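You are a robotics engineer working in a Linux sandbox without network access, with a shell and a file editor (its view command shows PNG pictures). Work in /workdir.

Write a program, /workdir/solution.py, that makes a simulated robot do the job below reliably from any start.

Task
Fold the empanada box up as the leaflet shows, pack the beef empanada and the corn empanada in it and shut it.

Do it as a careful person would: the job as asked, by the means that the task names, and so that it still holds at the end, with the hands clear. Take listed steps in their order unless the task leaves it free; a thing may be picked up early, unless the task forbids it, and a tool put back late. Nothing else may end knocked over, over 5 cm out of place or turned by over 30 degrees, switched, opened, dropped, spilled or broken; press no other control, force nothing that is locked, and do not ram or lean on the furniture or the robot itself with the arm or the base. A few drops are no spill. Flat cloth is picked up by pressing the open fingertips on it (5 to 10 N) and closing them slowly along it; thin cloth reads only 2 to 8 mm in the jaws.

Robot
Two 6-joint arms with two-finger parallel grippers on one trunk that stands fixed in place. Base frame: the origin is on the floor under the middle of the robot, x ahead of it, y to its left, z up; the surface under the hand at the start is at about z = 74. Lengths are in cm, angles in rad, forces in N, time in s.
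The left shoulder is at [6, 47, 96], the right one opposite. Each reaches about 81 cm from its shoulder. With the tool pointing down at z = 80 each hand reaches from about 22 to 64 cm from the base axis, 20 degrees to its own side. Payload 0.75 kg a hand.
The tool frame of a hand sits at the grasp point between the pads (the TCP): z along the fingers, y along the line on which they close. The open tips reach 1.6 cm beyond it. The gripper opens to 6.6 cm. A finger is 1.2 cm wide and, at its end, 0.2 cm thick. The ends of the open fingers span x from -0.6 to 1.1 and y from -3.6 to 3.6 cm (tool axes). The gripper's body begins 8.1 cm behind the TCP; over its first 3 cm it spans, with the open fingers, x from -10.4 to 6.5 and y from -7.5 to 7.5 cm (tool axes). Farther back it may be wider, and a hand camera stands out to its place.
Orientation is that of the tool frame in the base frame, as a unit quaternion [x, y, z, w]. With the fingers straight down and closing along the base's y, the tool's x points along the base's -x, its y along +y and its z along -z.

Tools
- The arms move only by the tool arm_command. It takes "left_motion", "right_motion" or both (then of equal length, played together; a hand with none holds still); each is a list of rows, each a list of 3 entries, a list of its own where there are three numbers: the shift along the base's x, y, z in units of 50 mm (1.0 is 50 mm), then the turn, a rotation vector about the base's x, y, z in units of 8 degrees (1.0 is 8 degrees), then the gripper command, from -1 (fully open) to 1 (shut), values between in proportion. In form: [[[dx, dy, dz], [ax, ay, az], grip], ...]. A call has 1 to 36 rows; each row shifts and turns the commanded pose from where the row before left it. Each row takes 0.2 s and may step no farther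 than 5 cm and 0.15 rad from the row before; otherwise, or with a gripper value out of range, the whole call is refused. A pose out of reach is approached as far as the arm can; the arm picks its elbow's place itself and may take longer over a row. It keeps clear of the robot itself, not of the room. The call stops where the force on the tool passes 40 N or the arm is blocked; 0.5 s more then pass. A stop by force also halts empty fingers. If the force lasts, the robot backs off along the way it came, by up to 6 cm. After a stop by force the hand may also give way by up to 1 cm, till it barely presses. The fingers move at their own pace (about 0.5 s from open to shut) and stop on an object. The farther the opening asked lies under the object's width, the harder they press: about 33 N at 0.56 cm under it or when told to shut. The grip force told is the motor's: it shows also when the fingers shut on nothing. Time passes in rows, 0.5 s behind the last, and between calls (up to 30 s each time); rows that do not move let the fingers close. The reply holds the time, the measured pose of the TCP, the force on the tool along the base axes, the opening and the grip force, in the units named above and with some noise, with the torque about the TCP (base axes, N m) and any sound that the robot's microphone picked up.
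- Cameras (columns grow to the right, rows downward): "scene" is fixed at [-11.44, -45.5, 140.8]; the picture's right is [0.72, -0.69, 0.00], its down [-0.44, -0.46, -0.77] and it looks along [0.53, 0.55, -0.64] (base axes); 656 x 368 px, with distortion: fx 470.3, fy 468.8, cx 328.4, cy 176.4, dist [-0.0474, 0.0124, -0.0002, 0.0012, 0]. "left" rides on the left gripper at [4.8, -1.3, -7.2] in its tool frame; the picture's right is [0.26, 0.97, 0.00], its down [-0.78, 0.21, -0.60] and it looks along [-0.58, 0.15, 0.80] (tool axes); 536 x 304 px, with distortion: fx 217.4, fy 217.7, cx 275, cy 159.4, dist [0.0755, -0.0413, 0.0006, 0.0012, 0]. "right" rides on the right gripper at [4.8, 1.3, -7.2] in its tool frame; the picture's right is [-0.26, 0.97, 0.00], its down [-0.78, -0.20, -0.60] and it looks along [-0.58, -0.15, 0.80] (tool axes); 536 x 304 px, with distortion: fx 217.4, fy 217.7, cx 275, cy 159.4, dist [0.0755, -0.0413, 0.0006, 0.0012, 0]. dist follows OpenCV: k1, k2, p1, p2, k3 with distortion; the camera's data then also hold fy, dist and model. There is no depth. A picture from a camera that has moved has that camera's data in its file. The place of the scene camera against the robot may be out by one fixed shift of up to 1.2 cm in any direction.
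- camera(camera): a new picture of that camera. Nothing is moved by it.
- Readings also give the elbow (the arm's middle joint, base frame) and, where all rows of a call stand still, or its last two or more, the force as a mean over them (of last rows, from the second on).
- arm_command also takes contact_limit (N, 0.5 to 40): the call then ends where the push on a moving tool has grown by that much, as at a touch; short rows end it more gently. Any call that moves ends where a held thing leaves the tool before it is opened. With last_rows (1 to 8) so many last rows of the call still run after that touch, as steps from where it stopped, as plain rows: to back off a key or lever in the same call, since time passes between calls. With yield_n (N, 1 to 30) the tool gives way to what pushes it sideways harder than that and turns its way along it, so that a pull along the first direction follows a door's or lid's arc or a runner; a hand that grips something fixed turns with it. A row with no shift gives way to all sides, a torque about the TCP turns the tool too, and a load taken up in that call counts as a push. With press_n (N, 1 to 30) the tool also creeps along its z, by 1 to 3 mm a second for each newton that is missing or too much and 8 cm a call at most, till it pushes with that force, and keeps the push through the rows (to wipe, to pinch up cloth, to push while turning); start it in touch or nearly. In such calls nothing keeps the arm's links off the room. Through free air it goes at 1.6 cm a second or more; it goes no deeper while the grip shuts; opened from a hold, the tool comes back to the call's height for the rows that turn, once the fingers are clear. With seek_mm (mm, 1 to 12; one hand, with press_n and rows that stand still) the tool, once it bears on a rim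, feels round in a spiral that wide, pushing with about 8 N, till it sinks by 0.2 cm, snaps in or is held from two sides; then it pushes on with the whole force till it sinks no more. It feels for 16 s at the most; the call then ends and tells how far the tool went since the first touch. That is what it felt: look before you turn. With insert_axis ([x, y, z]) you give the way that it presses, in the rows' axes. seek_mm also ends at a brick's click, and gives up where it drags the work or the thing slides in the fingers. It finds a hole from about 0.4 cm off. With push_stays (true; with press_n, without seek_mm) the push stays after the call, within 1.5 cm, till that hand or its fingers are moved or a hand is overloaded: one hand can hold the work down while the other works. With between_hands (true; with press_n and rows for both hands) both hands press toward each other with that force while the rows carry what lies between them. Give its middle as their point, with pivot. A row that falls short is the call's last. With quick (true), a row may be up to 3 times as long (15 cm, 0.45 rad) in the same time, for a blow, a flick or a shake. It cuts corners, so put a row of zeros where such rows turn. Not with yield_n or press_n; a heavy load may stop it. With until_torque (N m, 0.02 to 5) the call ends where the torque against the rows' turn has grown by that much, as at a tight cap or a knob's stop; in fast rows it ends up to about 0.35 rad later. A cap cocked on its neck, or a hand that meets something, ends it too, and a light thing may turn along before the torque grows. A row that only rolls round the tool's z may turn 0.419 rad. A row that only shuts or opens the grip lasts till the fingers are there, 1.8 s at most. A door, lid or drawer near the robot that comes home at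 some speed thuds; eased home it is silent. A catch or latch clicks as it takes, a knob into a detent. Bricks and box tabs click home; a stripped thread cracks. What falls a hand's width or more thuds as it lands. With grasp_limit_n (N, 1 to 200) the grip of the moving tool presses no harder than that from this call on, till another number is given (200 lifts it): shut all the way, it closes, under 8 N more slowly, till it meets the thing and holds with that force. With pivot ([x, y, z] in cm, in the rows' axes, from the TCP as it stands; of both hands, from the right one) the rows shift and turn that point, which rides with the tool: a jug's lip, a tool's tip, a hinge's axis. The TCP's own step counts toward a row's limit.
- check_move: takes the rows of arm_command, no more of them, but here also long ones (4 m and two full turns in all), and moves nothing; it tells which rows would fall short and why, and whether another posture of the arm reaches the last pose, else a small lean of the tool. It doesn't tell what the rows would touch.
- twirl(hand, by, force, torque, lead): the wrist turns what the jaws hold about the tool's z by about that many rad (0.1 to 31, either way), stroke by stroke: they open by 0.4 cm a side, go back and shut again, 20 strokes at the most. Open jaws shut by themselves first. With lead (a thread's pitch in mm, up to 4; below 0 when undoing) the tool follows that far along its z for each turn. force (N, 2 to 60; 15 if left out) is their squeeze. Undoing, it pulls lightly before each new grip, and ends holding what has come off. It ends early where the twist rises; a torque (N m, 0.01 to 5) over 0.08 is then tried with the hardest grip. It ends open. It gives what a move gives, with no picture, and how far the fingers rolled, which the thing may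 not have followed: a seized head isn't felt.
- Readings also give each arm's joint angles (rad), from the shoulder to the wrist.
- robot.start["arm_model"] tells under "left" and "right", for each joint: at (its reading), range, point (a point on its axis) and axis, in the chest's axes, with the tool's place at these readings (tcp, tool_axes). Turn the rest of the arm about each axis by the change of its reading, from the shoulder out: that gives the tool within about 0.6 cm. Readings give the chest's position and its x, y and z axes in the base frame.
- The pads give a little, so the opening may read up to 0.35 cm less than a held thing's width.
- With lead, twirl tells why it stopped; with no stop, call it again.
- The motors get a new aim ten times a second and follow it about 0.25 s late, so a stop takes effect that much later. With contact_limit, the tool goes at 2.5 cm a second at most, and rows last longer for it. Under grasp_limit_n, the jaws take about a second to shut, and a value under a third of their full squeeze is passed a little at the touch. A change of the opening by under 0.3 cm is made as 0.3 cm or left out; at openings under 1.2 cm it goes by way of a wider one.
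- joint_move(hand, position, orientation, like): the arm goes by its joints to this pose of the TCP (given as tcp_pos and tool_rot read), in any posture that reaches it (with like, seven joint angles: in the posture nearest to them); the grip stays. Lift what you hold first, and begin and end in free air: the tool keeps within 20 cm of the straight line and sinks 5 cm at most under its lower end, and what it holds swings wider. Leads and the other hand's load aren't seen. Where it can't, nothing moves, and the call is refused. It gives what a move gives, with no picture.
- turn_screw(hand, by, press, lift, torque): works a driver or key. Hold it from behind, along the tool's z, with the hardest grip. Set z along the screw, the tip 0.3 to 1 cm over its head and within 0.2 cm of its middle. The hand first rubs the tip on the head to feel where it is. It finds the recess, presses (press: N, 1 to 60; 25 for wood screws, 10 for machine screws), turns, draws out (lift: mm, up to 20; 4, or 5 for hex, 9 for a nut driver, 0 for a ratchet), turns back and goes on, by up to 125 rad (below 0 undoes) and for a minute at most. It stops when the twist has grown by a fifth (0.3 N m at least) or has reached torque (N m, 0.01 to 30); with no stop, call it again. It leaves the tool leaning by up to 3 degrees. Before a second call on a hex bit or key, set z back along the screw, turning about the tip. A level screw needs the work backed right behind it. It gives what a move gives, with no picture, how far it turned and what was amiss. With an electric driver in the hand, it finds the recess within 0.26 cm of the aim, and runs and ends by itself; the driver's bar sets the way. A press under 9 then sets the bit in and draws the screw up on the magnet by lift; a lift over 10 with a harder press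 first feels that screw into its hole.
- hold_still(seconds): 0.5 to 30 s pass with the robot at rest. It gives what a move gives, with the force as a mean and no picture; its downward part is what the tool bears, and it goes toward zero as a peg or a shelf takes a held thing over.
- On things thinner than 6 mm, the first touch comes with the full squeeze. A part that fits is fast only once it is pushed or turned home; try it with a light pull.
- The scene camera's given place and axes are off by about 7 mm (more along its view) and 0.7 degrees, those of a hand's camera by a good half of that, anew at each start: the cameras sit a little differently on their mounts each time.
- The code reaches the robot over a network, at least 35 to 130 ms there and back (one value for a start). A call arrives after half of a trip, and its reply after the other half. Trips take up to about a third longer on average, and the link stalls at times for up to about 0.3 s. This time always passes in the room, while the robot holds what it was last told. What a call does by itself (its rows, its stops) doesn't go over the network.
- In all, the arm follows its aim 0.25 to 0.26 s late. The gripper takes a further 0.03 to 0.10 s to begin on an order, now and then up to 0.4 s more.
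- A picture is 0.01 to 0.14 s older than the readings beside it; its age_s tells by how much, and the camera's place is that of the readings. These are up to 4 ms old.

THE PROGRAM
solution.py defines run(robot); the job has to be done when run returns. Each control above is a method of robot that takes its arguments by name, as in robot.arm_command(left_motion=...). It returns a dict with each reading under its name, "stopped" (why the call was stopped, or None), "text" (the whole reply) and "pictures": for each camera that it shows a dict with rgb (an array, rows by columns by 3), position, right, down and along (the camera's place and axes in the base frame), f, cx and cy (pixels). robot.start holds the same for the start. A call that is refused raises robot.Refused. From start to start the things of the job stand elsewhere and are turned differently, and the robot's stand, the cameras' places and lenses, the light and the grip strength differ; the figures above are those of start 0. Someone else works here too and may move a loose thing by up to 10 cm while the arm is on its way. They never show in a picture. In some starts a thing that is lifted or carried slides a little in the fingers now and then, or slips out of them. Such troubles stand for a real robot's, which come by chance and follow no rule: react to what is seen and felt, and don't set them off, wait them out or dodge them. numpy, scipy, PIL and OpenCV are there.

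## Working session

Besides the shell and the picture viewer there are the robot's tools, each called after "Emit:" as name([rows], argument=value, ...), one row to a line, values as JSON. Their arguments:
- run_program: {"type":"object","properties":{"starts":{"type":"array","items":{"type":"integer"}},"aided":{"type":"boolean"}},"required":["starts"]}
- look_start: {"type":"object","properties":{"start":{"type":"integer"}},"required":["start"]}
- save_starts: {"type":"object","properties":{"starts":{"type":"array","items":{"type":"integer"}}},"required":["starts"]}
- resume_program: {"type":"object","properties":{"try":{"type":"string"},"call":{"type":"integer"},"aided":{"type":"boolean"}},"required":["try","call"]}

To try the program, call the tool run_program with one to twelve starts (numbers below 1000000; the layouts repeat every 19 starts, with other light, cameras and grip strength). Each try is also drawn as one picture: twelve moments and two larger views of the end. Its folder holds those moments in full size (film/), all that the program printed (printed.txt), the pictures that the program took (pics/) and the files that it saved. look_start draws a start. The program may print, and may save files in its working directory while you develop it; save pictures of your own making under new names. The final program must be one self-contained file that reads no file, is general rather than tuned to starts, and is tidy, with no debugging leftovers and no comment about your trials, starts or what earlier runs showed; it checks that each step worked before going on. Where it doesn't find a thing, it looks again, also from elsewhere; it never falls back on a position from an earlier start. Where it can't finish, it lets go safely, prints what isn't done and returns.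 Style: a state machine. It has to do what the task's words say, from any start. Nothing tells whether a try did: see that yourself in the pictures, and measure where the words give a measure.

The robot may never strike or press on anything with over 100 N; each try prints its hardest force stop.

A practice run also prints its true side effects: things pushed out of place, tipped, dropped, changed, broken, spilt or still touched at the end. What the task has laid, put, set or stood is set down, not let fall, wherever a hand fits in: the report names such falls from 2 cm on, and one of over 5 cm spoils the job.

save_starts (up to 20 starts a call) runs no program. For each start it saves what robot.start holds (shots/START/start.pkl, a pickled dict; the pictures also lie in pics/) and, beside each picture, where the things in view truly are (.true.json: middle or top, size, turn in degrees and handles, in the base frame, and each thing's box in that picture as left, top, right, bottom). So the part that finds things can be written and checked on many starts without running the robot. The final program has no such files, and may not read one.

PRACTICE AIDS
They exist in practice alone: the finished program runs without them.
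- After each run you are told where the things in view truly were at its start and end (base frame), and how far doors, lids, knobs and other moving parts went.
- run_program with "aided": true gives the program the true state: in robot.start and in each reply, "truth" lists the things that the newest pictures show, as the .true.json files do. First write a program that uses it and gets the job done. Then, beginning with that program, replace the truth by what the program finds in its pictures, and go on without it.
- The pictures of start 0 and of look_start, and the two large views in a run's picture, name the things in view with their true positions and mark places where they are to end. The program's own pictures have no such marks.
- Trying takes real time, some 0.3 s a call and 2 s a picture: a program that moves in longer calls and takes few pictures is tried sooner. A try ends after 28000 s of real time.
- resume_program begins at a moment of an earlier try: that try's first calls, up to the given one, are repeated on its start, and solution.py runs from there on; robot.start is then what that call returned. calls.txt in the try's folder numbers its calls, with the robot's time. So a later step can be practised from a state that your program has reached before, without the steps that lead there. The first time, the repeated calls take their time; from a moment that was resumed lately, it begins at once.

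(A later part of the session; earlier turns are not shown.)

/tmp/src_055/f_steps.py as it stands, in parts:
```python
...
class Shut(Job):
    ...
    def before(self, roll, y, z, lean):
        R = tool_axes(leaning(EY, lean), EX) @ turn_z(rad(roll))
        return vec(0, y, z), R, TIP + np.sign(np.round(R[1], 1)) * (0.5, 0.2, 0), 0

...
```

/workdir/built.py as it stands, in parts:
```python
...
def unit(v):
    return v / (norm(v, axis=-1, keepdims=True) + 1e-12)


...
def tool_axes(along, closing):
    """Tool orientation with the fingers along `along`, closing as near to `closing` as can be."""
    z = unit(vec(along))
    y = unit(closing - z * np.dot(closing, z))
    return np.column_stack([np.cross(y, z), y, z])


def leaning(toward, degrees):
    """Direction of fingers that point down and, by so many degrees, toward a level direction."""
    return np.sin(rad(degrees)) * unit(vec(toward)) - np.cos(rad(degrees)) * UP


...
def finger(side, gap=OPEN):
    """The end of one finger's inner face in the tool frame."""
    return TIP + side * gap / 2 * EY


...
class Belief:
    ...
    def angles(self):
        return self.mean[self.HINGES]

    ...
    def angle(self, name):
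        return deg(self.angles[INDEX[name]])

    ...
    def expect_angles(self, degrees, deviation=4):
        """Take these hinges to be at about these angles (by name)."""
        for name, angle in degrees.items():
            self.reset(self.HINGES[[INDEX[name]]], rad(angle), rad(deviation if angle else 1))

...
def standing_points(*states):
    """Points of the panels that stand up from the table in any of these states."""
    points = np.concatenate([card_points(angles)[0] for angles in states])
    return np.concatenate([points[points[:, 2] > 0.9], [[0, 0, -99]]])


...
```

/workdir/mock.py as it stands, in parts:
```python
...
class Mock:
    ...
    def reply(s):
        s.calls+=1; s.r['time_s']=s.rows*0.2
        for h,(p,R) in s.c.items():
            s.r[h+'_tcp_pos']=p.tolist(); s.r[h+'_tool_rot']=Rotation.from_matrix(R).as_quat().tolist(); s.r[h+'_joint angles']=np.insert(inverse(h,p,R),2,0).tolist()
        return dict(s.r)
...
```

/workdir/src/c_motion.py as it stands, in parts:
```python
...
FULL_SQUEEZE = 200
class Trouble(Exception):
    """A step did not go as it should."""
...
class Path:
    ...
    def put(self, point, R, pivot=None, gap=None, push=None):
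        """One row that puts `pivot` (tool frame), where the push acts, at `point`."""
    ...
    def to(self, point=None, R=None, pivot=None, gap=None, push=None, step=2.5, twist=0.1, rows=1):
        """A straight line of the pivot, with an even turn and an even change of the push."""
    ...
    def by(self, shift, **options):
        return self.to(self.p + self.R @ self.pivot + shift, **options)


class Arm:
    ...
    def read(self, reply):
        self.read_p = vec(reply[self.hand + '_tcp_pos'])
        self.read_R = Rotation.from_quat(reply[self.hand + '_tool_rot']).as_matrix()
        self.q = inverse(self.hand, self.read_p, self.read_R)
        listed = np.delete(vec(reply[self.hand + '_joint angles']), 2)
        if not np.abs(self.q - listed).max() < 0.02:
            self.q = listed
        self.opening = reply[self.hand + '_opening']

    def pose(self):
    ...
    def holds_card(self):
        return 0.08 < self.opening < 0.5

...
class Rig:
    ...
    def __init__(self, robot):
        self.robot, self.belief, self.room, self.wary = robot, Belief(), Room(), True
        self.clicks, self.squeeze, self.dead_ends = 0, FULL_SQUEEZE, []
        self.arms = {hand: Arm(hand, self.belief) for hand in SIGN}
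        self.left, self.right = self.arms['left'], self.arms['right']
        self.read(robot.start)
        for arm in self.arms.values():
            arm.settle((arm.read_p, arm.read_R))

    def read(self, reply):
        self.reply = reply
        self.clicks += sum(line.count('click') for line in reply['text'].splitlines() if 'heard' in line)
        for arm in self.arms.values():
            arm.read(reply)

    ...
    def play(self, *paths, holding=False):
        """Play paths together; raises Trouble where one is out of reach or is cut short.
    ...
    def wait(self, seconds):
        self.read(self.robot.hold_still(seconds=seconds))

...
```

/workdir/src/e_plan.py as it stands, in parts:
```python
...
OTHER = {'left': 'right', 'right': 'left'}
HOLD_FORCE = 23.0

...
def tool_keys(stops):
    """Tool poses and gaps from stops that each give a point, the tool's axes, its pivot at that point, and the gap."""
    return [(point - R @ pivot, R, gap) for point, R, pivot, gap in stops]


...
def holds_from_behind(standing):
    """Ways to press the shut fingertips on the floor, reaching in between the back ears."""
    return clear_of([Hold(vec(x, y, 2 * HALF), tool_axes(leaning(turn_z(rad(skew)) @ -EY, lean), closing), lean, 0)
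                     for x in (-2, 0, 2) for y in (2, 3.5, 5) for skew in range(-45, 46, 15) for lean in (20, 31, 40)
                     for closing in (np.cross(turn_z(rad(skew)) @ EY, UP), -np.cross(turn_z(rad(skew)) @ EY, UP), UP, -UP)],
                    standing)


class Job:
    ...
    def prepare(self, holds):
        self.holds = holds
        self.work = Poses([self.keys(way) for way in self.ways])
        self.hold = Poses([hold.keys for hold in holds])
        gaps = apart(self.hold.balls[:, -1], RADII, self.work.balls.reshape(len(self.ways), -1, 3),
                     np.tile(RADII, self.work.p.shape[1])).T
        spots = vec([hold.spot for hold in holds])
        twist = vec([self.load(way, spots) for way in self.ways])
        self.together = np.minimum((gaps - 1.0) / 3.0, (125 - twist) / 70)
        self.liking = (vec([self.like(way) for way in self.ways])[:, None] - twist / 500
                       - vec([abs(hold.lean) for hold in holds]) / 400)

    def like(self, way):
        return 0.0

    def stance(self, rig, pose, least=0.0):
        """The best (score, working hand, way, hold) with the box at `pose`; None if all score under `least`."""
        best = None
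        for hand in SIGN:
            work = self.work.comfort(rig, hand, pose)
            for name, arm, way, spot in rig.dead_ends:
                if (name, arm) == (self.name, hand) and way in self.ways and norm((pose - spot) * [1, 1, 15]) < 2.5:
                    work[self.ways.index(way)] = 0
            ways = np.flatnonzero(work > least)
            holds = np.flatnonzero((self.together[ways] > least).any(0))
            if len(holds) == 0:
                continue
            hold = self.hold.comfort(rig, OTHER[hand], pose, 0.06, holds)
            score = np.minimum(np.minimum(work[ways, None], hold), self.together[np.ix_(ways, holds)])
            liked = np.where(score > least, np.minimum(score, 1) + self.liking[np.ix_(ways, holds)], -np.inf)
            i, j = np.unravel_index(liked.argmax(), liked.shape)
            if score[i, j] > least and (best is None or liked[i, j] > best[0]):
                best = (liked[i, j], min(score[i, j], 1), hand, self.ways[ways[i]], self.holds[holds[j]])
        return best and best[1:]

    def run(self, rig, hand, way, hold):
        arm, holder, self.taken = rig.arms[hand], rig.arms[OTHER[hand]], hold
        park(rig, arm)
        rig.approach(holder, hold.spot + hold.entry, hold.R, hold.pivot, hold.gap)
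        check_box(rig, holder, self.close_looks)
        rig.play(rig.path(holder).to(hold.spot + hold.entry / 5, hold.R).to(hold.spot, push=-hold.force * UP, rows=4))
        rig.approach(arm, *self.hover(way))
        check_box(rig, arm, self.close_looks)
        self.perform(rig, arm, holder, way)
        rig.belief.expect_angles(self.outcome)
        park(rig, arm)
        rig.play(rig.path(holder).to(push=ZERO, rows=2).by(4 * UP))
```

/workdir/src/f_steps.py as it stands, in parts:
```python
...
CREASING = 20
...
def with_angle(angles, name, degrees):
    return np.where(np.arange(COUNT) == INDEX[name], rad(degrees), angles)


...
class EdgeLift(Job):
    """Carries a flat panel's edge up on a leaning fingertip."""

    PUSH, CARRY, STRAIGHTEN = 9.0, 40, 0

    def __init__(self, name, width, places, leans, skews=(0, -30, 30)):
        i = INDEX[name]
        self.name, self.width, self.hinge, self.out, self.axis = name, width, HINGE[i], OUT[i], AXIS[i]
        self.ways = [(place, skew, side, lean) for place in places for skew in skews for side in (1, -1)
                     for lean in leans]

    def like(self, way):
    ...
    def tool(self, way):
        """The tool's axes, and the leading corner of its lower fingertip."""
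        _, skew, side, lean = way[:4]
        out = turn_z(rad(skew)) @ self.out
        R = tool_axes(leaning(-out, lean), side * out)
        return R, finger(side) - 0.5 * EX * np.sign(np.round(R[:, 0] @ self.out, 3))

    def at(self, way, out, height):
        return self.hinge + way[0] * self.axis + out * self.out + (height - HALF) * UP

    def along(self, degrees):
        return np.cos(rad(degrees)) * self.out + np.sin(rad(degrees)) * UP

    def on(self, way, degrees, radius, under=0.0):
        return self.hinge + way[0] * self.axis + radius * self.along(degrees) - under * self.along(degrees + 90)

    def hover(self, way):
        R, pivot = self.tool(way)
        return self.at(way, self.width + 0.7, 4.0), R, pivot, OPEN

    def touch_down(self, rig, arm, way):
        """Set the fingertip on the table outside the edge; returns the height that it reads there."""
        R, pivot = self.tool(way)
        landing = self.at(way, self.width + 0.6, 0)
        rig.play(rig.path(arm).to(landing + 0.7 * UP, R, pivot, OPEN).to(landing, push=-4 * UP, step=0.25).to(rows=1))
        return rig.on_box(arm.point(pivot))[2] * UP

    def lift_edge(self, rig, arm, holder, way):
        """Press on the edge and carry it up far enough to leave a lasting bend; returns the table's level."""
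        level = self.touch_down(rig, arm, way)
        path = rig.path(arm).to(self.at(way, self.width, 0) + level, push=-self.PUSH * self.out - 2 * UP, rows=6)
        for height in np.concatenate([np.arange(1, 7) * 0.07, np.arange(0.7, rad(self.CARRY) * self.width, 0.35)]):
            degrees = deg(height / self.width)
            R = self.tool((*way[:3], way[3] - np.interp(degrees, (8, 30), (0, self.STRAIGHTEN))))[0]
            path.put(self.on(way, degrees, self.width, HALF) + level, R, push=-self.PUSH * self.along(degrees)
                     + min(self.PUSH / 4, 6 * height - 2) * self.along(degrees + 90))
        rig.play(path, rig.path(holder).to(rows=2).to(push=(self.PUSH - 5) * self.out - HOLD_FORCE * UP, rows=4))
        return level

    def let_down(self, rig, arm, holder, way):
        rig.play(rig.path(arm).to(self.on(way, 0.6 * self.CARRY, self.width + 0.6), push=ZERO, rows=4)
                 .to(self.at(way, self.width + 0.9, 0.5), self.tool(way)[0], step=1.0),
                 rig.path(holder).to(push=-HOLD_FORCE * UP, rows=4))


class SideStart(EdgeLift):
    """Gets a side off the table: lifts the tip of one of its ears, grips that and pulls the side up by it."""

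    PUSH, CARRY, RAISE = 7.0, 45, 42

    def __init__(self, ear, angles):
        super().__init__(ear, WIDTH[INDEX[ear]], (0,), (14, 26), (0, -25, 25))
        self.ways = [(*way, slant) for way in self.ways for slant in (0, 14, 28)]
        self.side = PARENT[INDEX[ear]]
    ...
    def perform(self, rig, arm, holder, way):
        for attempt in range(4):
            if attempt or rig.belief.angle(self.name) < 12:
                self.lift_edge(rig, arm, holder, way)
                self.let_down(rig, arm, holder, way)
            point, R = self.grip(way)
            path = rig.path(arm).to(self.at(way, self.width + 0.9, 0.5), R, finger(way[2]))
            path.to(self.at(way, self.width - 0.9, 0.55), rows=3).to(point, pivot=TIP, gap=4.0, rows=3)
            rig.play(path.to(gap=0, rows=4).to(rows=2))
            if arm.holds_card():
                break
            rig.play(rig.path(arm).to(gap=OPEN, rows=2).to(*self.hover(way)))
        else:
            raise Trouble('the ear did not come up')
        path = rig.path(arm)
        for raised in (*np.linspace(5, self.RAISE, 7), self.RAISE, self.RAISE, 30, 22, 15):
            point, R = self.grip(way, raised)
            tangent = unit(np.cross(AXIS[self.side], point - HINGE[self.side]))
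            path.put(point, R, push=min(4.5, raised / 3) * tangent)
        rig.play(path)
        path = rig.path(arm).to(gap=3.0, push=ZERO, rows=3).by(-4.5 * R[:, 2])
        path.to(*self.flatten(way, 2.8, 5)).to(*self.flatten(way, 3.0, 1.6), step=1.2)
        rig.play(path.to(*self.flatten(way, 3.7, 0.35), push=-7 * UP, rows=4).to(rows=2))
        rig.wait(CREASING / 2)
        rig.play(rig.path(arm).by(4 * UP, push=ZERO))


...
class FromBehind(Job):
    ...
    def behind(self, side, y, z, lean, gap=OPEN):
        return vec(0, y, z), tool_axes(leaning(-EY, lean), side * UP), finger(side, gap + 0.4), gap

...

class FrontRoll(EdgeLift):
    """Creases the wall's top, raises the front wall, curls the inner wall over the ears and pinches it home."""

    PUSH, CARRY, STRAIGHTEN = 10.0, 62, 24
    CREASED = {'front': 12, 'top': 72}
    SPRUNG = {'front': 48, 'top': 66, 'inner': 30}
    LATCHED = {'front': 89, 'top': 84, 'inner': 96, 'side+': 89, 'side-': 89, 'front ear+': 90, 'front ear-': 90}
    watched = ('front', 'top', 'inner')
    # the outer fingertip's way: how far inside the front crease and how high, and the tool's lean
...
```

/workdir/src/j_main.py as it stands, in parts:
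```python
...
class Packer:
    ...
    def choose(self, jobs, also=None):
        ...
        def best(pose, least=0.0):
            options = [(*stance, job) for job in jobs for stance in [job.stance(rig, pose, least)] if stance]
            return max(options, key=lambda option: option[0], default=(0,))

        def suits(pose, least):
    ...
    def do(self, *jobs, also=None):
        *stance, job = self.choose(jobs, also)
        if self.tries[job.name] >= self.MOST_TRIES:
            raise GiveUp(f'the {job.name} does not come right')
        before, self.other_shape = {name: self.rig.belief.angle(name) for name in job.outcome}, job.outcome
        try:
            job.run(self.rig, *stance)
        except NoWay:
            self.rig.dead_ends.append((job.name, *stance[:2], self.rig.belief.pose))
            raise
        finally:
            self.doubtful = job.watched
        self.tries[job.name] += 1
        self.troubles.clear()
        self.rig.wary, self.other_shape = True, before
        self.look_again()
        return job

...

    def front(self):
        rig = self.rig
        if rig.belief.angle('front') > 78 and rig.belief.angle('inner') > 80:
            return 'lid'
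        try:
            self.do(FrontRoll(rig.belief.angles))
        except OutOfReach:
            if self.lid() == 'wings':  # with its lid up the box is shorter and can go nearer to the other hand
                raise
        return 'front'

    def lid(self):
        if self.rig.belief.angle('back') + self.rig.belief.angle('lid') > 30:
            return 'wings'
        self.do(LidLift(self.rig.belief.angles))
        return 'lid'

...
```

```bash
cd /workdir && cp -r src /tmp/src_063 && python3 - <<'E'
import re
def sub(path, old, new, count=1):
    s=open(path).read()
    assert s.count(old)>=1, (path, old)
    if count==1: assert s.count(old)==1, (path, old, s.count(old))
    open(path,'w').write(s.replace(old,new))
c='src/c_motion.py'
sub(c,"        self.opening = reply[self.hand + '_opening']\n","        self.opening, self.force = reply[self.hand + '_opening'], vec(reply[self.hand + '_ft_force'])\n")
sub(c,"self.clicks, self.squeeze, self.dead_ends = 0, FULL_SQUEEZE, []","self.clicks, self.squeeze, self.dead_ends, self.setbacks = 0, FULL_SQUEEZE, [], []")
e='src/e_plan.py'
sub(e,"HOLD_FORCE = 23.0","HOLD_FORCE = 26.0")
sub(e,"""            liked = np.where(score > least, np.minimum(score, 1) + self.liking[np.ix_(ways, holds)], -np.inf)
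""","""            liked = np.where(score > least, np.minimum(score, 1) + self.liking(rig, hand)[np.ix_(ways, holds)], -np.inf)
""")
sub(e,"""        self.liking = (vec([self.like(way) for way in self.ways])[:, None] - twist / 500
                       - vec([abs(hold.lean) for hold in holds]) / 400)

    def like(self, way):
        return 0.0
""","""        self.merit = (vec([self.like(way) for way in self.ways])[:, None] - twist / 500
                      - vec([abs(hold.lean) for hold in holds]) / 400)

    def like(self, way):
        return 0.0

    def setbacks(self, rig):
        \"\"\"The hands, ways and holds with which this step has gone wrong.\"\"\"
        return [stance for job, *stance in rig.setbacks if type(job) is type(self) and job.name == self.name]

    def liking(self, rig, hand):
        \"\"\"The merit of each way with each hold, less for those that have gone wrong before.\"\"\"
        liking = self.merit
        for _, way, hold in (stance for stance in self.setbacks(rig) if stance[0] == hand):
            liking = liking - 0.2 * np.add.outer(vec([other == way for other in self.ways]),
                                                 vec([norm(other.spot - hold.spot) < 1 for other in self.holds]))
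        return liking
""")
sub(e,"""    def run(self, rig, hand, way, hold):""","""    def take_hold(self, rig, holder, hold):
        \"\"\"Set the holding hand down, and trim its push till the force reads as it should.\"\"\"
        self.press = -hold.force / 4 * UP
        path = rig.path(holder).to(hold.spot + hold.entry / 5, hold.R)
        rig.play(path.to(hold.spot, push=self.press, rows=4).to(rows=2))
        for share in (0.8, 1.0) if hold.force else ():
            missing = holder.force @ path.axes - share * hold.force * UP
            self.press = self.press + np.clip(missing, -18, 18)
            rig.play(rig.path(holder).to(push=self.press, rows=2).to(rows=2))

    def run(self, rig, hand, way, hold):""")
sub(e,"""        rig.play(rig.path(holder).to(hold.spot + hold.entry / 5, hold.R).to(hold.spot, push=-hold.force * UP, rows=4))
""","""        self.take_hold(rig, holder, hold)
""")
f='src/f_steps.py'
sub(f,"(self.PUSH - 5) * self.out - HOLD_FORCE * UP","self.press + (self.PUSH - 5) * self.out")
sub(f,"push=-HOLD_FORCE * UP","push=self.press",0)
sub(f,"PUSH, CARRY, STRAIGHTEN = 9.0, 40, 0","PUSH, CARRY, GAP = 9.0, 40, OPEN")
sub(f,"return R, finger(side) - 0.5","return R, finger(side, self.GAP) - 0.5")
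sub(f,"return self.at(way, self.width + 0.7, 4.0), R, pivot, OPEN","return self.at(way, self.width + 0.7, 4.0), R, pivot, self.GAP")
sub(f,"""        rig.play(rig.path(arm).to(landing + 0.7 * UP, R, pivot, OPEN).to(landing, push=-4 * UP, step=0.25).to(rows=1))
""","""        path = rig.path(arm).to(landing + 0.7 * UP, R, pivot, self.GAP)
        rig.play(path.to(landing, push=-4 * UP, step=0.25).to(rows=1))
""")
sub(f,"""            R = self.tool((*way[:3], way[3] - np.interp(degrees, (8, 30), (0, self.STRAIGHTEN))))[0]
            path.put(self.on(way, degrees, self.width, HALF) + level, R, push=-self.PUSH * self.along(degrees)
""","""            path.put(self.on(way, degrees, self.width, HALF) + level, path.R, push=-self.PUSH * self.along(degrees)
""")
s=open(f).read()
a=s.index("    def let_down(self"); b=s.index("class SideStart")
s=s[:a]+'''    def take_edge(self, rig, arm, holder, way, point, R, raised):
        """Lift the edge unless it is `raised`, get a finger under it and grip at `point`; returns the table's level."""
        level = ZERO
        for attempt in range(4):
            if attempt or not raised:
                level = self.lift_edge(rig, arm, holder, way)
                rig.play(rig.path(arm).to(self.on(way, 0.6 * self.CARRY, self.width + 0.6), push=ZERO, rows=4)
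                         .to(self.at(way, self.width + 0.9, 0.5), step=1.0), rig.path(holder).to(push=self.press, rows=4))
            path = rig.path(arm).to(self.at(way, self.width + 0.9, 0.5), R, finger(way[2]))
            path.to(self.at(way, self.width - 0.9, 0.55), rows=3).to(point, pivot=TIP, gap=4.0, rows=3)
            rig.play(path.to(gap=0, rows=4).to(rows=2))
            if arm.holds_card():
                return level
            rig.play(rig.path(arm).to(gap=OPEN, rows=2).to(*EdgeLift.hover(self, way)))
        raise Trouble('the edge did not come up')


'''+s[b:]
a=s.index("        for attempt in range(4):\n            if attempt or rig.belief.angle"); b=s.index("        path = rig.path(arm)\n        for raised in (*np.linspace(5, self.RAISE")
s=s[:a]+"        self.take_edge(rig, arm, holder, way, *self.grip(way), rig.belief.angle(self.name) > 12)\n"+s[b:]
a=s.index("class FrontRoll")
s=s[:a]+'''class FrontJob(EdgeLift):
    """Works on the front wall from outside, while the other hand holds the floor from behind."""

    def __init__(self, name, width, lean, angles):
        super().__init__('top', width, (0,), (lean,), (0,))
        self.name, self.front = name, deg(angles[INDEX['front']])
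        self.slope = deg(angles[MOVED_BY[INDEX['inner']]].sum())
        lid = 0.85 * deg(angles[INDEX['lid']])  # a raised lid gives way
        self.prepare(holds_from_behind(standing_points(with_angle(angles, 'lid', lid))))

    def load(self, way, spots):
        return np.maximum(super().load(way, spots), 10 + 14 * spots[:, 1])

    def axes(self, way, lean):
        return tool_axes(leaning(EY, lean), way[2] * self.out)


class TopCrease(FrontJob):
    """Creases the top of the front wall.

    The inner wall is gripped and drawn up till it is in line with the front wall. The pads then take hold across the
    inner wall's crease and keep that flat, so that twisting them bends the other one.
    A stop is the front wall's angle and the inner wall's slope.
    """

    PUSH, CARRY = 10.0, 50
    IN_LINE, BENT, OVER, LOOSE = (75, 75), (70, 105), (2, 118), (18, 92)
    outcome, watched = {'front': 20, 'top': 68, 'inner': 8}, ('front', 'top')

    def __init__(self, angles):
        super().__init__('top', 5.02, 22, angles)

    def flat(self):
        return self.front < 12 and self.slope < 50

    def first(self):
        return self.front, np.clip(self.slope, 57, 125)

    def grip(self, way, stop, depth=0.0):
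        """The fingertips' place and the tool's axes; at depth 1 the pads cover the inner wall's crease."""
        front, slope = stop
        reach = (1 - depth) * (0.7 * self.along(front) + 1.9 * self.along(slope)) + depth * 0.05 * self.along(slope)
        return HINGE[INDEX['front']] + WIDTH[INDEX['front']] * self.along(front) + reach, self.axes(way, 90 - slope)

    def clear(self, way, stop):
        point, R = self.grip(way, stop)
        return point - 4 * R[:, 2], R, TIP, OPEN

    def hover(self, way):
        return super().hover(way) if self.flat() else self.clear(way, self.first())

    def keys(self, way):
        stops = [self.hover(way), (*self.grip(way, self.first()), TIP, 4), (*self.grip(way, self.IN_LINE), TIP, 2),
                 *((*self.grip(way, stop, 1), TIP, 0) for stop in (self.BENT, self.OVER)), self.clear(way, self.LOOSE)]
        return tool_keys([(self.at(way, self.width + 1, 0), *self.tool(way), OPEN)] * self.flat() + stops)

    def lead(self, rig, arm, way, stops, depth, level, push=0.0):
        path = rig.path(arm)
        for start, end in zip(stops, stops[1:]):
            for stop in np.linspace(start, end, 2 + int(np.abs(vec(end) - start).max() / 6))[1:]:
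                point, R = self.grip(way, stop, depth)
                path.put(point + level, R, push=push * self.along(stop[0] + 90))
        return path

    def perform(self, rig, arm, holder, way):
        level, (point, R) = ZERO, self.grip(way, self.first())
        if self.flat():
            level = self.take_edge(rig, arm, holder, way, point, R, self.slope > 15)
        else:
            rig.play(rig.path(arm).to(point, R, step=1.2).to(gap=0, rows=5).to(rows=2))
        if not arm.holds_card():
            raise Trouble('the inner wall is not in the fingers')
        rig.play(self.lead(rig, arm, way, (self.first(), self.IN_LINE), 0, level, 2.0), holding=True)
        point, R = self.grip(way, self.IN_LINE, 1)
        path = rig.path(arm).to(gap=2.3, push=ZERO, rows=3).to(point + level, R, step=0.5)
        rig.play(path.to(rows=1).to(gap=0, rows=4).to(rows=2))
        if not arm.holds_card():
            raise Trouble('the wall\\'s top is not in the fingers')
        rig.play(self.lead(rig, arm, way, (self.IN_LINE, self.BENT, self.OVER), 1, level), holding=True)
        rig.wait(CREASING)
        path = self.lead(rig, arm, way, (self.OVER, self.LOOSE), 1, level).to(gap=3.0, rows=4)
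        rig.play(path.to(*self.clear(way, self.LOOSE)[:2], step=1.2))


class FrontRoll(FrontJob):
    """Raises the front wall, curls the inner wall over the ears and pinches it till its tabs click home."""

    GAP = 0
    SPRUNG = {'front': 48, 'top': 66, 'inner': 30}
    LATCHED = {'front': 89, 'top': 84, 'inner': 96, 'side+': 89, 'side-': 89, 'front ear+': 90, 'front ear-': 90}
    watched = ('front', 'top', 'inner')
    # the outer fingertip's way: how far inside the front crease and how high, and the tool's lean
    RISE = ((-6.2, 0.3, 38), (-3.8, 0.4, 38), (-3.3, 1.9, 38), (-2.0, 3.1, 40), (-0.1, 3.4, 42))
    # the inner wall's slopes; it is let up in between, so that the ears slip back against the front wall
    CURL = ((148, 160, 168, 175), (165, 158, 158), (168, 176, 182), (170, 162, 162), (172, 180, 186), (192, 200),
            (208, 218, 228, 236, 242))
    PINCH, SHUT_WALL = vec(0, -7.3, 0.55), (0.7, 1.1)

    def __init__(self, angles):
        self.rise = self.RISE[2 * int(angles[INDEX['front']] > rad(36)):]
        super().__init__('front', 3.8, 38, angles)

    def stop(self, way, inside, height, lean):
        return vec(0, HINGE[INDEX['front'], 1] + inside, height), self.axes(way, lean), finger(way[2]), OPEN

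    def astride(self, way):
        """Where the open fingers are ready to go down on both sides of the inner wall."""
        point, R, pivot, gap = self.stop(way, *self.rise[0])
        return point - 5.5 * R[:, 2], R, pivot, gap

    def curl(self, way, slope):
        """The inner fingertip near the inner wall's edge, with that wall at a slope and the outer tip on the front."""
        radius, lean = np.interp(slope, (200, 245), (3.5, 3.9)), np.interp(slope, (150, 180, 220), (42, 21, 0))
        tip = vec(0, -6.97, 4.68) + radius * self.along(slope) + HALF * self.along(slope - 90)
        gap = (tip[1] + 7.85) / np.cos(rad(lean))
        return tip, self.axes(way, lean), finger(-way[2], gap), gap

    def keys(self, way):
        return tool_keys([(self.at(way, self.width + 0.6, 0), *self.tool(way), 0), self.astride(way),
                          *(self.stop(way, *stop) for stop in self.rise[::2]), self.curl(way, 245)])

    def perform(self, rig, arm, holder, way):
        level, clicks = self.touch_down(rig, arm, way), rig.clicks
        rig.belief.expect_angles(self.SPRUNG)
        path = rig.path(arm).to(*self.astride(way)[:3], push=ZERO, step=1.5).to(gap=OPEN, rows=3)
        for stop in self.rise:
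            point, R, pivot, gap = self.stop(way, *stop)
            push = 3.5 * unit(np.cross(self.axis, point - HINGE[INDEX['front']])) * (stop != self.rise[0])
            path.to(point + level, R, pivot, gap, push, step=0.7, rows=3)
        rig.play(path)
        for slopes in self.CURL:
            path = rig.path(arm)
            for slope in slopes:
                point, R, pivot, gap = self.curl(way, slope)
                push = vec(0, np.interp(slope, (160, 190), (3.5, 1.5)), -np.interp(slope, (160, 185, 200, 246), (0, 3, 7, 3)))
                path.to(point + level, R, pivot, gap, push, rows=3)
            rig.play(path)
        rig.play(rig.path(arm).to(vec(0, -7.9, self.PINCH[2]) + level, pivot=finger(way[2], 3.3), gap=3.3, push=EY, rows=5))
        for lean in (0, 4, -5) * 4:
            rig.play(rig.path(arm).to(self.PINCH + level, self.axes(way, lean), TIP, 0, rows=4).to(rows=2))
            if rig.clicks > clicks or arm.holds_card():
                break
        pinched = self.SHUT_WALL[0] < arm.opening < self.SHUT_WALL[1]
        rig.play(rig.path(arm).to(self.PINCH + level + 0.4 * UP, self.axes(way, 0), gap=3.0, push=ZERO, rows=3))
        if pinched or rig.clicks > clicks:
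            rig.belief.expect_angles(self.LATCHED, 0.5)
            self.watched = ['front']
        rig.play(rig.path(arm).to(vec(0, -8.3, 1.2), pivot=finger(way[2]), gap=OPEN, rows=4).by(6 * UP, step=1.5))
'''
open(f,'w').write(s)
j='src/j_main.py'
sub(j,"""            return max(options, key=lambda option: option[0], default=(0,))
""","""            return max(options, key=lambda option: option[0] - 0.2 * len(option[-1].setbacks(rig)), default=(0,))
""")
sub(j,"""            raise
        finally:
            self.doubtful = job.watched""","""            raise
        except Trouble as trouble:
            self.rig.setbacks += [(job, *stance)] * (not isinstance(trouble, Moved))
            raise
        finally:
            self.doubtful = job.watched""")
s=open(j).read()
a=s.index("    def front(self):"); b=s.index("    def lid(self):")
s=s[:a]+'''    def front(self):
        belief = self.rig.belief
        front, curl = belief.angle('front'), belief.angle('top') + belief.angle('inner')
        if front > 80 and curl > 160:
            belief.expect_angles(FrontRoll.LATCHED, 0.5)
            return 'lid'
        creased = 'top' in self.started and front + curl > (125 if front > 40 else 70)
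        try:
            self.do((FrontRoll if creased else TopCrease)(belief.angles))
            self.started.add('top')
        except OutOfReach:
            if self.lid() == 'wings':  # with its lid up the box is shorter and can go nearer to the other hand
                raise
        return 'front'

'''+s[b:]
open(j,'w').write(s)
E
grep -n "HOLD_FORCE\|let_down\|STRAIGHTEN" src/*.py; cat mock.py | head -90
```

```text
src/e_plan.py:7:HOLD_FORCE = 26.0
src/e_plan.py:43:    force, entry = HOLD_FORCE, 3 * UP
"kinematic stand-in for the robot with perfect seeing, to test planning: python3 mock.py START..."
import sys,os,runpy,copy,traceback; sys.path.insert(0,'/workdir')
from devtools import *
import devtools,vis0
class Mock:
    class Refused(Exception): pass
    def __init__(s,i):
        s.start=pickle.load(open(f'/workdir/shots/{i}/start.pkl','rb')); s.th={t['name']:t for t in vis0.startthings(i)}; s.room=pickle.load(open(f'/workdir/v/room{i}.pkl','rb'))
        s.start['truth']=[]; s.r={k:v for k,v in s.start.items() if k!='pictures'}; s.r['text']='heard: click'
        s.c={h:(vec(s.r[h+'_tcp_pos']),Rotation.from_quat(s.r[h+'_tool_rot']).as_matrix()) for h in SIGN}; s.rows=0; s.calls=0; s.pics=0; s.lim=200
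        s.loose=[vec(*s.th[n]['centre'][:2],rad(s.th[n]['yaw'])) for n in ('beef empanada','corn empanada')]; s.packed=[]
    def reply(s):
        s.calls+=1; s.r['time_s']=s.rows*0.2
        for h,(p,R) in s.c.items():
            s.r[h+'_tcp_pos']=p.tolist(); s.r[h+'_tool_rot']=Rotation.from_matrix(R).as_quat().tolist(); s.r[h+'_joint angles']=np.insert(inverse(h,p,R),2,0).tolist()
        return dict(s.r)
    def arm_command(s,**k):
        s.lim=k.get('grasp_limit_n',s.lim)
        for h in SIGN:
            rows=k.get(h+'_motion') or []; assert len(rows)<=36
            for d,w,g in rows:
                assert norm(d)<=1 and norm(w)*rad(8)<=0.15 and -1<=g<=1,(d,w,g)
                s.c[h]=(s.c[h][0]+5*vec(d),turn(vec(w)*rad(8))@s.c[h][1]); s.r[h+'_opening']=max(0.3 if s.lim>10 else 4.2,3.3*(1-g)); s.rows+=1
        return s.reply()
    def hold_still(s,seconds): s.rows+=5*seconds; return s.reply()
    def joint_move(s,hand,position,orientation,like): s.c[hand]=(vec(position),Rotation.from_quat(orientation).as_matrix()); return s.reply()
    def camera(s,camera): s.pics+=1; return dict(s.reply(),pictures={camera:None})
class MockRig(DevRig):
    def view(s,camera,picture=None):
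        if picture is not None: s.__dict__.setdefault('first',{})[camera]=Rig.view(s,camera,picture)
        else: s.robot.camera(camera=camera)
        v=copy.copy(s.first[camera]); v.n=0; v.marks=types.SimpleNamespace(matched=np.ones(99,bool),hidden=np.zeros(99,bool))
        if camera in s.arms: a=s.arms[camera]; v.t=a.read_p+a.read_R@v.mount[1]
        return v
SET=Pack.set_down
def patch(m):
    def find(belief,*a): belief.expect_box(*m.room['box'],1,.1); return belief
    def room(rig,*a): rig.room.board,rig.room.leaflet,rig.room.table=m.room['board'],m.room['leaflet'],m.room['table']
    def down(s,rig,arm,way,frame,pose):
        SET(s,rig,arm,way,frame,pose)
        if pose==s.place: m.loose=[p for p in m.loose if norm((p-s.pastry)[:2])>1]; m.packed.append(vec(way[3]*3.2,0.6,0))
    ORIG['match_box']=lambda *a:True; S.explain=lambda b,*a:b; S.find_box=find; S.map_room=room; Belief.calibrate_mount=lambda *a:True; S.locate_board=lambda *a:(m.room['board'],1)
    ORIG['find_pastries']=lambda rig,v:m.loose+[vec(*placed(rig.belief.pose,p[None])[0,:2],rig.belief.pose[2]+np.pi/2) for p in m.packed]; Pack.set_down=down; Pack.check_place=lambda *a:0
if __name__=='__main__':
  for i in sys.argv[1:]:
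    os.makedirs(f'/tmp/mock/{i}',exist_ok=True); os.chdir(f'/tmp/mock/{i}'); m=Mock(int(i)); patch(m); t=time.time(); out=sys.stdout; sys.stdout=open('printed.txt','w')
    p=drive(m,rig=MockRig,stop=lambda p:sum(p.troubles.values())>=2); sys.stdout=out
    L=open('log.txt').read().split('\n')
    print(i,p.state,f'{m.rows*0.2:.0f}s {m.calls}c {m.pics}p cpu{time.time()-t:.0f}',' '.join('M' if l[:4]=='MOVE' else l[:90] if l[0]=='!' else l.split()[1][:2]+re.search(r' (\d\.\d)\d (.)',l).expand(r'\2\1') for l in L if l[:4] in('MOVE','JOB ') or l[:2]=='!!'),flush=True)
```

```bash
cd /workdir && python3 - <<'E'
def sub(path, old, new):
    s=open(path).read(); assert s.count(old)==1,(path,old,s.count(old)); open(path,'w').write(s.replace(old,new))
e='src/e_plan.py'
sub(e,"""            missing = holder.force @ path.axes - share * hold.force * UP
            self.press = self.press + np.clip(missing, -18, 18)""","""            excess = holder.force @ path.axes - share * hold.force * UP
            self.press = self.press + np.clip(excess, -16, 16)""")
sub(e,"for job, *stance in rig.setbacks if type(job) is type(self) and job.name == self.name]","for kind, name, *stance in rig.setbacks if (kind, name) == (type(self), self.name)]")
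sub('src/j_main.py',"[(job, *stance)] *","[(type(job), job.name, *stance)] *")
E
nproc; cat mockall; grep -n "^== .* front" runs/063_start{2,3,9,11,14,17}/log.txt | awk -F: '!s[$1]++'; cat solution.py; time python3 mock.py 2 9
```

```text
2
#!/bin/bash
export OMP_NUM_THREADS=1 OPENBLAS_NUM_THREADS=1; cd /workdir; L=${@:-$(seq 0 18)}
echo $L | tr ' ' '\n' | xargs -P2 -n1 python3 mock.py 2>&1 | sort -n > /tmp/mockall.txt
runs/063_start2/log.txt:179:== 189 front t=648 wall=900 cpu=49
runs/063_start3/log.txt:201:== 205 front t=689 wall=981 cpu=60
runs/063_start9/log.txt:179:== 191 front t=664 wall=901 cpu=46
runs/063_start11/log.txt:205:== 217 front t=726 wall=1014 cpu=57
runs/063_start14/log.txt:188:== 201 front t=690 wall=966 cpu=52
runs/063_start17/log.txt:210:== 213 front t=674 wall=974 cpu=61
import sys; sys.path.insert(0,'/workdir')
from devtools import *
def run(robot): drive(robot)Traceback (most recent call last):
  File "/workdir/mock.py", line 47, in <module>
    p=drive(m,rig=MockRig,stop=lambda p:sum(p.troubles.values())>=2); sys.stdout=out
  File "/workdir/devtools.py", line 118, in drive
    try: p.run()
         ~~~~~^^
  File "/workdir/src/j_main.py", line 48, in run
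    self.state = self.step()
                 ~~~~~~~~~^^
  File "/workdir/devtools.py", line 110, in step
    try: return super().step()
                ~~~~~~~~~~~~^^
  File "/workdir/src/j_main.py", line 64, in step
    return getattr(self, self.state)()
           ~~~~~~~~~~~~~~~~~~~~~~~~~^^
  File "/workdir/src/j_main.py", line 165, in front
    self.do((FrontRoll if creased else TopCrease)(belief.angles))
            ~~~~~~~~~~~~~~~~~~~~~~~~~~~~~~~~~~~~~^^^^^^^^^^^^^^^
  File "/workdir/src/f_steps.py", line 532, in __init__
    super().__init__('top', 5.02, 22, angles)
    ~~~~~~~~~~~~~~~~^^^^^^^^^^^^^^^^^^^^^^^^^
  File "/workdir/src/f_steps.py", line 510, in __init__
    self.prepare(holds_from_behind(standing_points(with_angle(angles, 'lid', lid))))
    ~~~~~~~~~~~~^^^^^^^^^^^^^^^^^^^^^^^^^^^^^^^^^^^^^^^^^^^^^^^^^^^^^^^^^^^^^^^^^^^^
  File "/workdir/src/e_plan.py", line 92, in prepare
    self.work = Poses([self.keys(way) for way in self.ways])
                       ~~~~~~~~~^^^^^
  File "/workdir/src/f_steps.py", line 556, in keys
    return tool_keys([(self.at(way, self.width + 1, 0), *self.tool(way), OPEN)] * self.flat() + stops)
                     ~~~~~~~~~~~~~~~~~~~~~~~~~~~~~~~~~~~~~~~~~~~~~~~~~~~~~~~~~~~^~~~~~~~~~~~~
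TypeError: can't multiply sequence by non-int of type 'numpy.bool'

real	0m18.673s
user	0m17.561s
sys	0m1.253s
```

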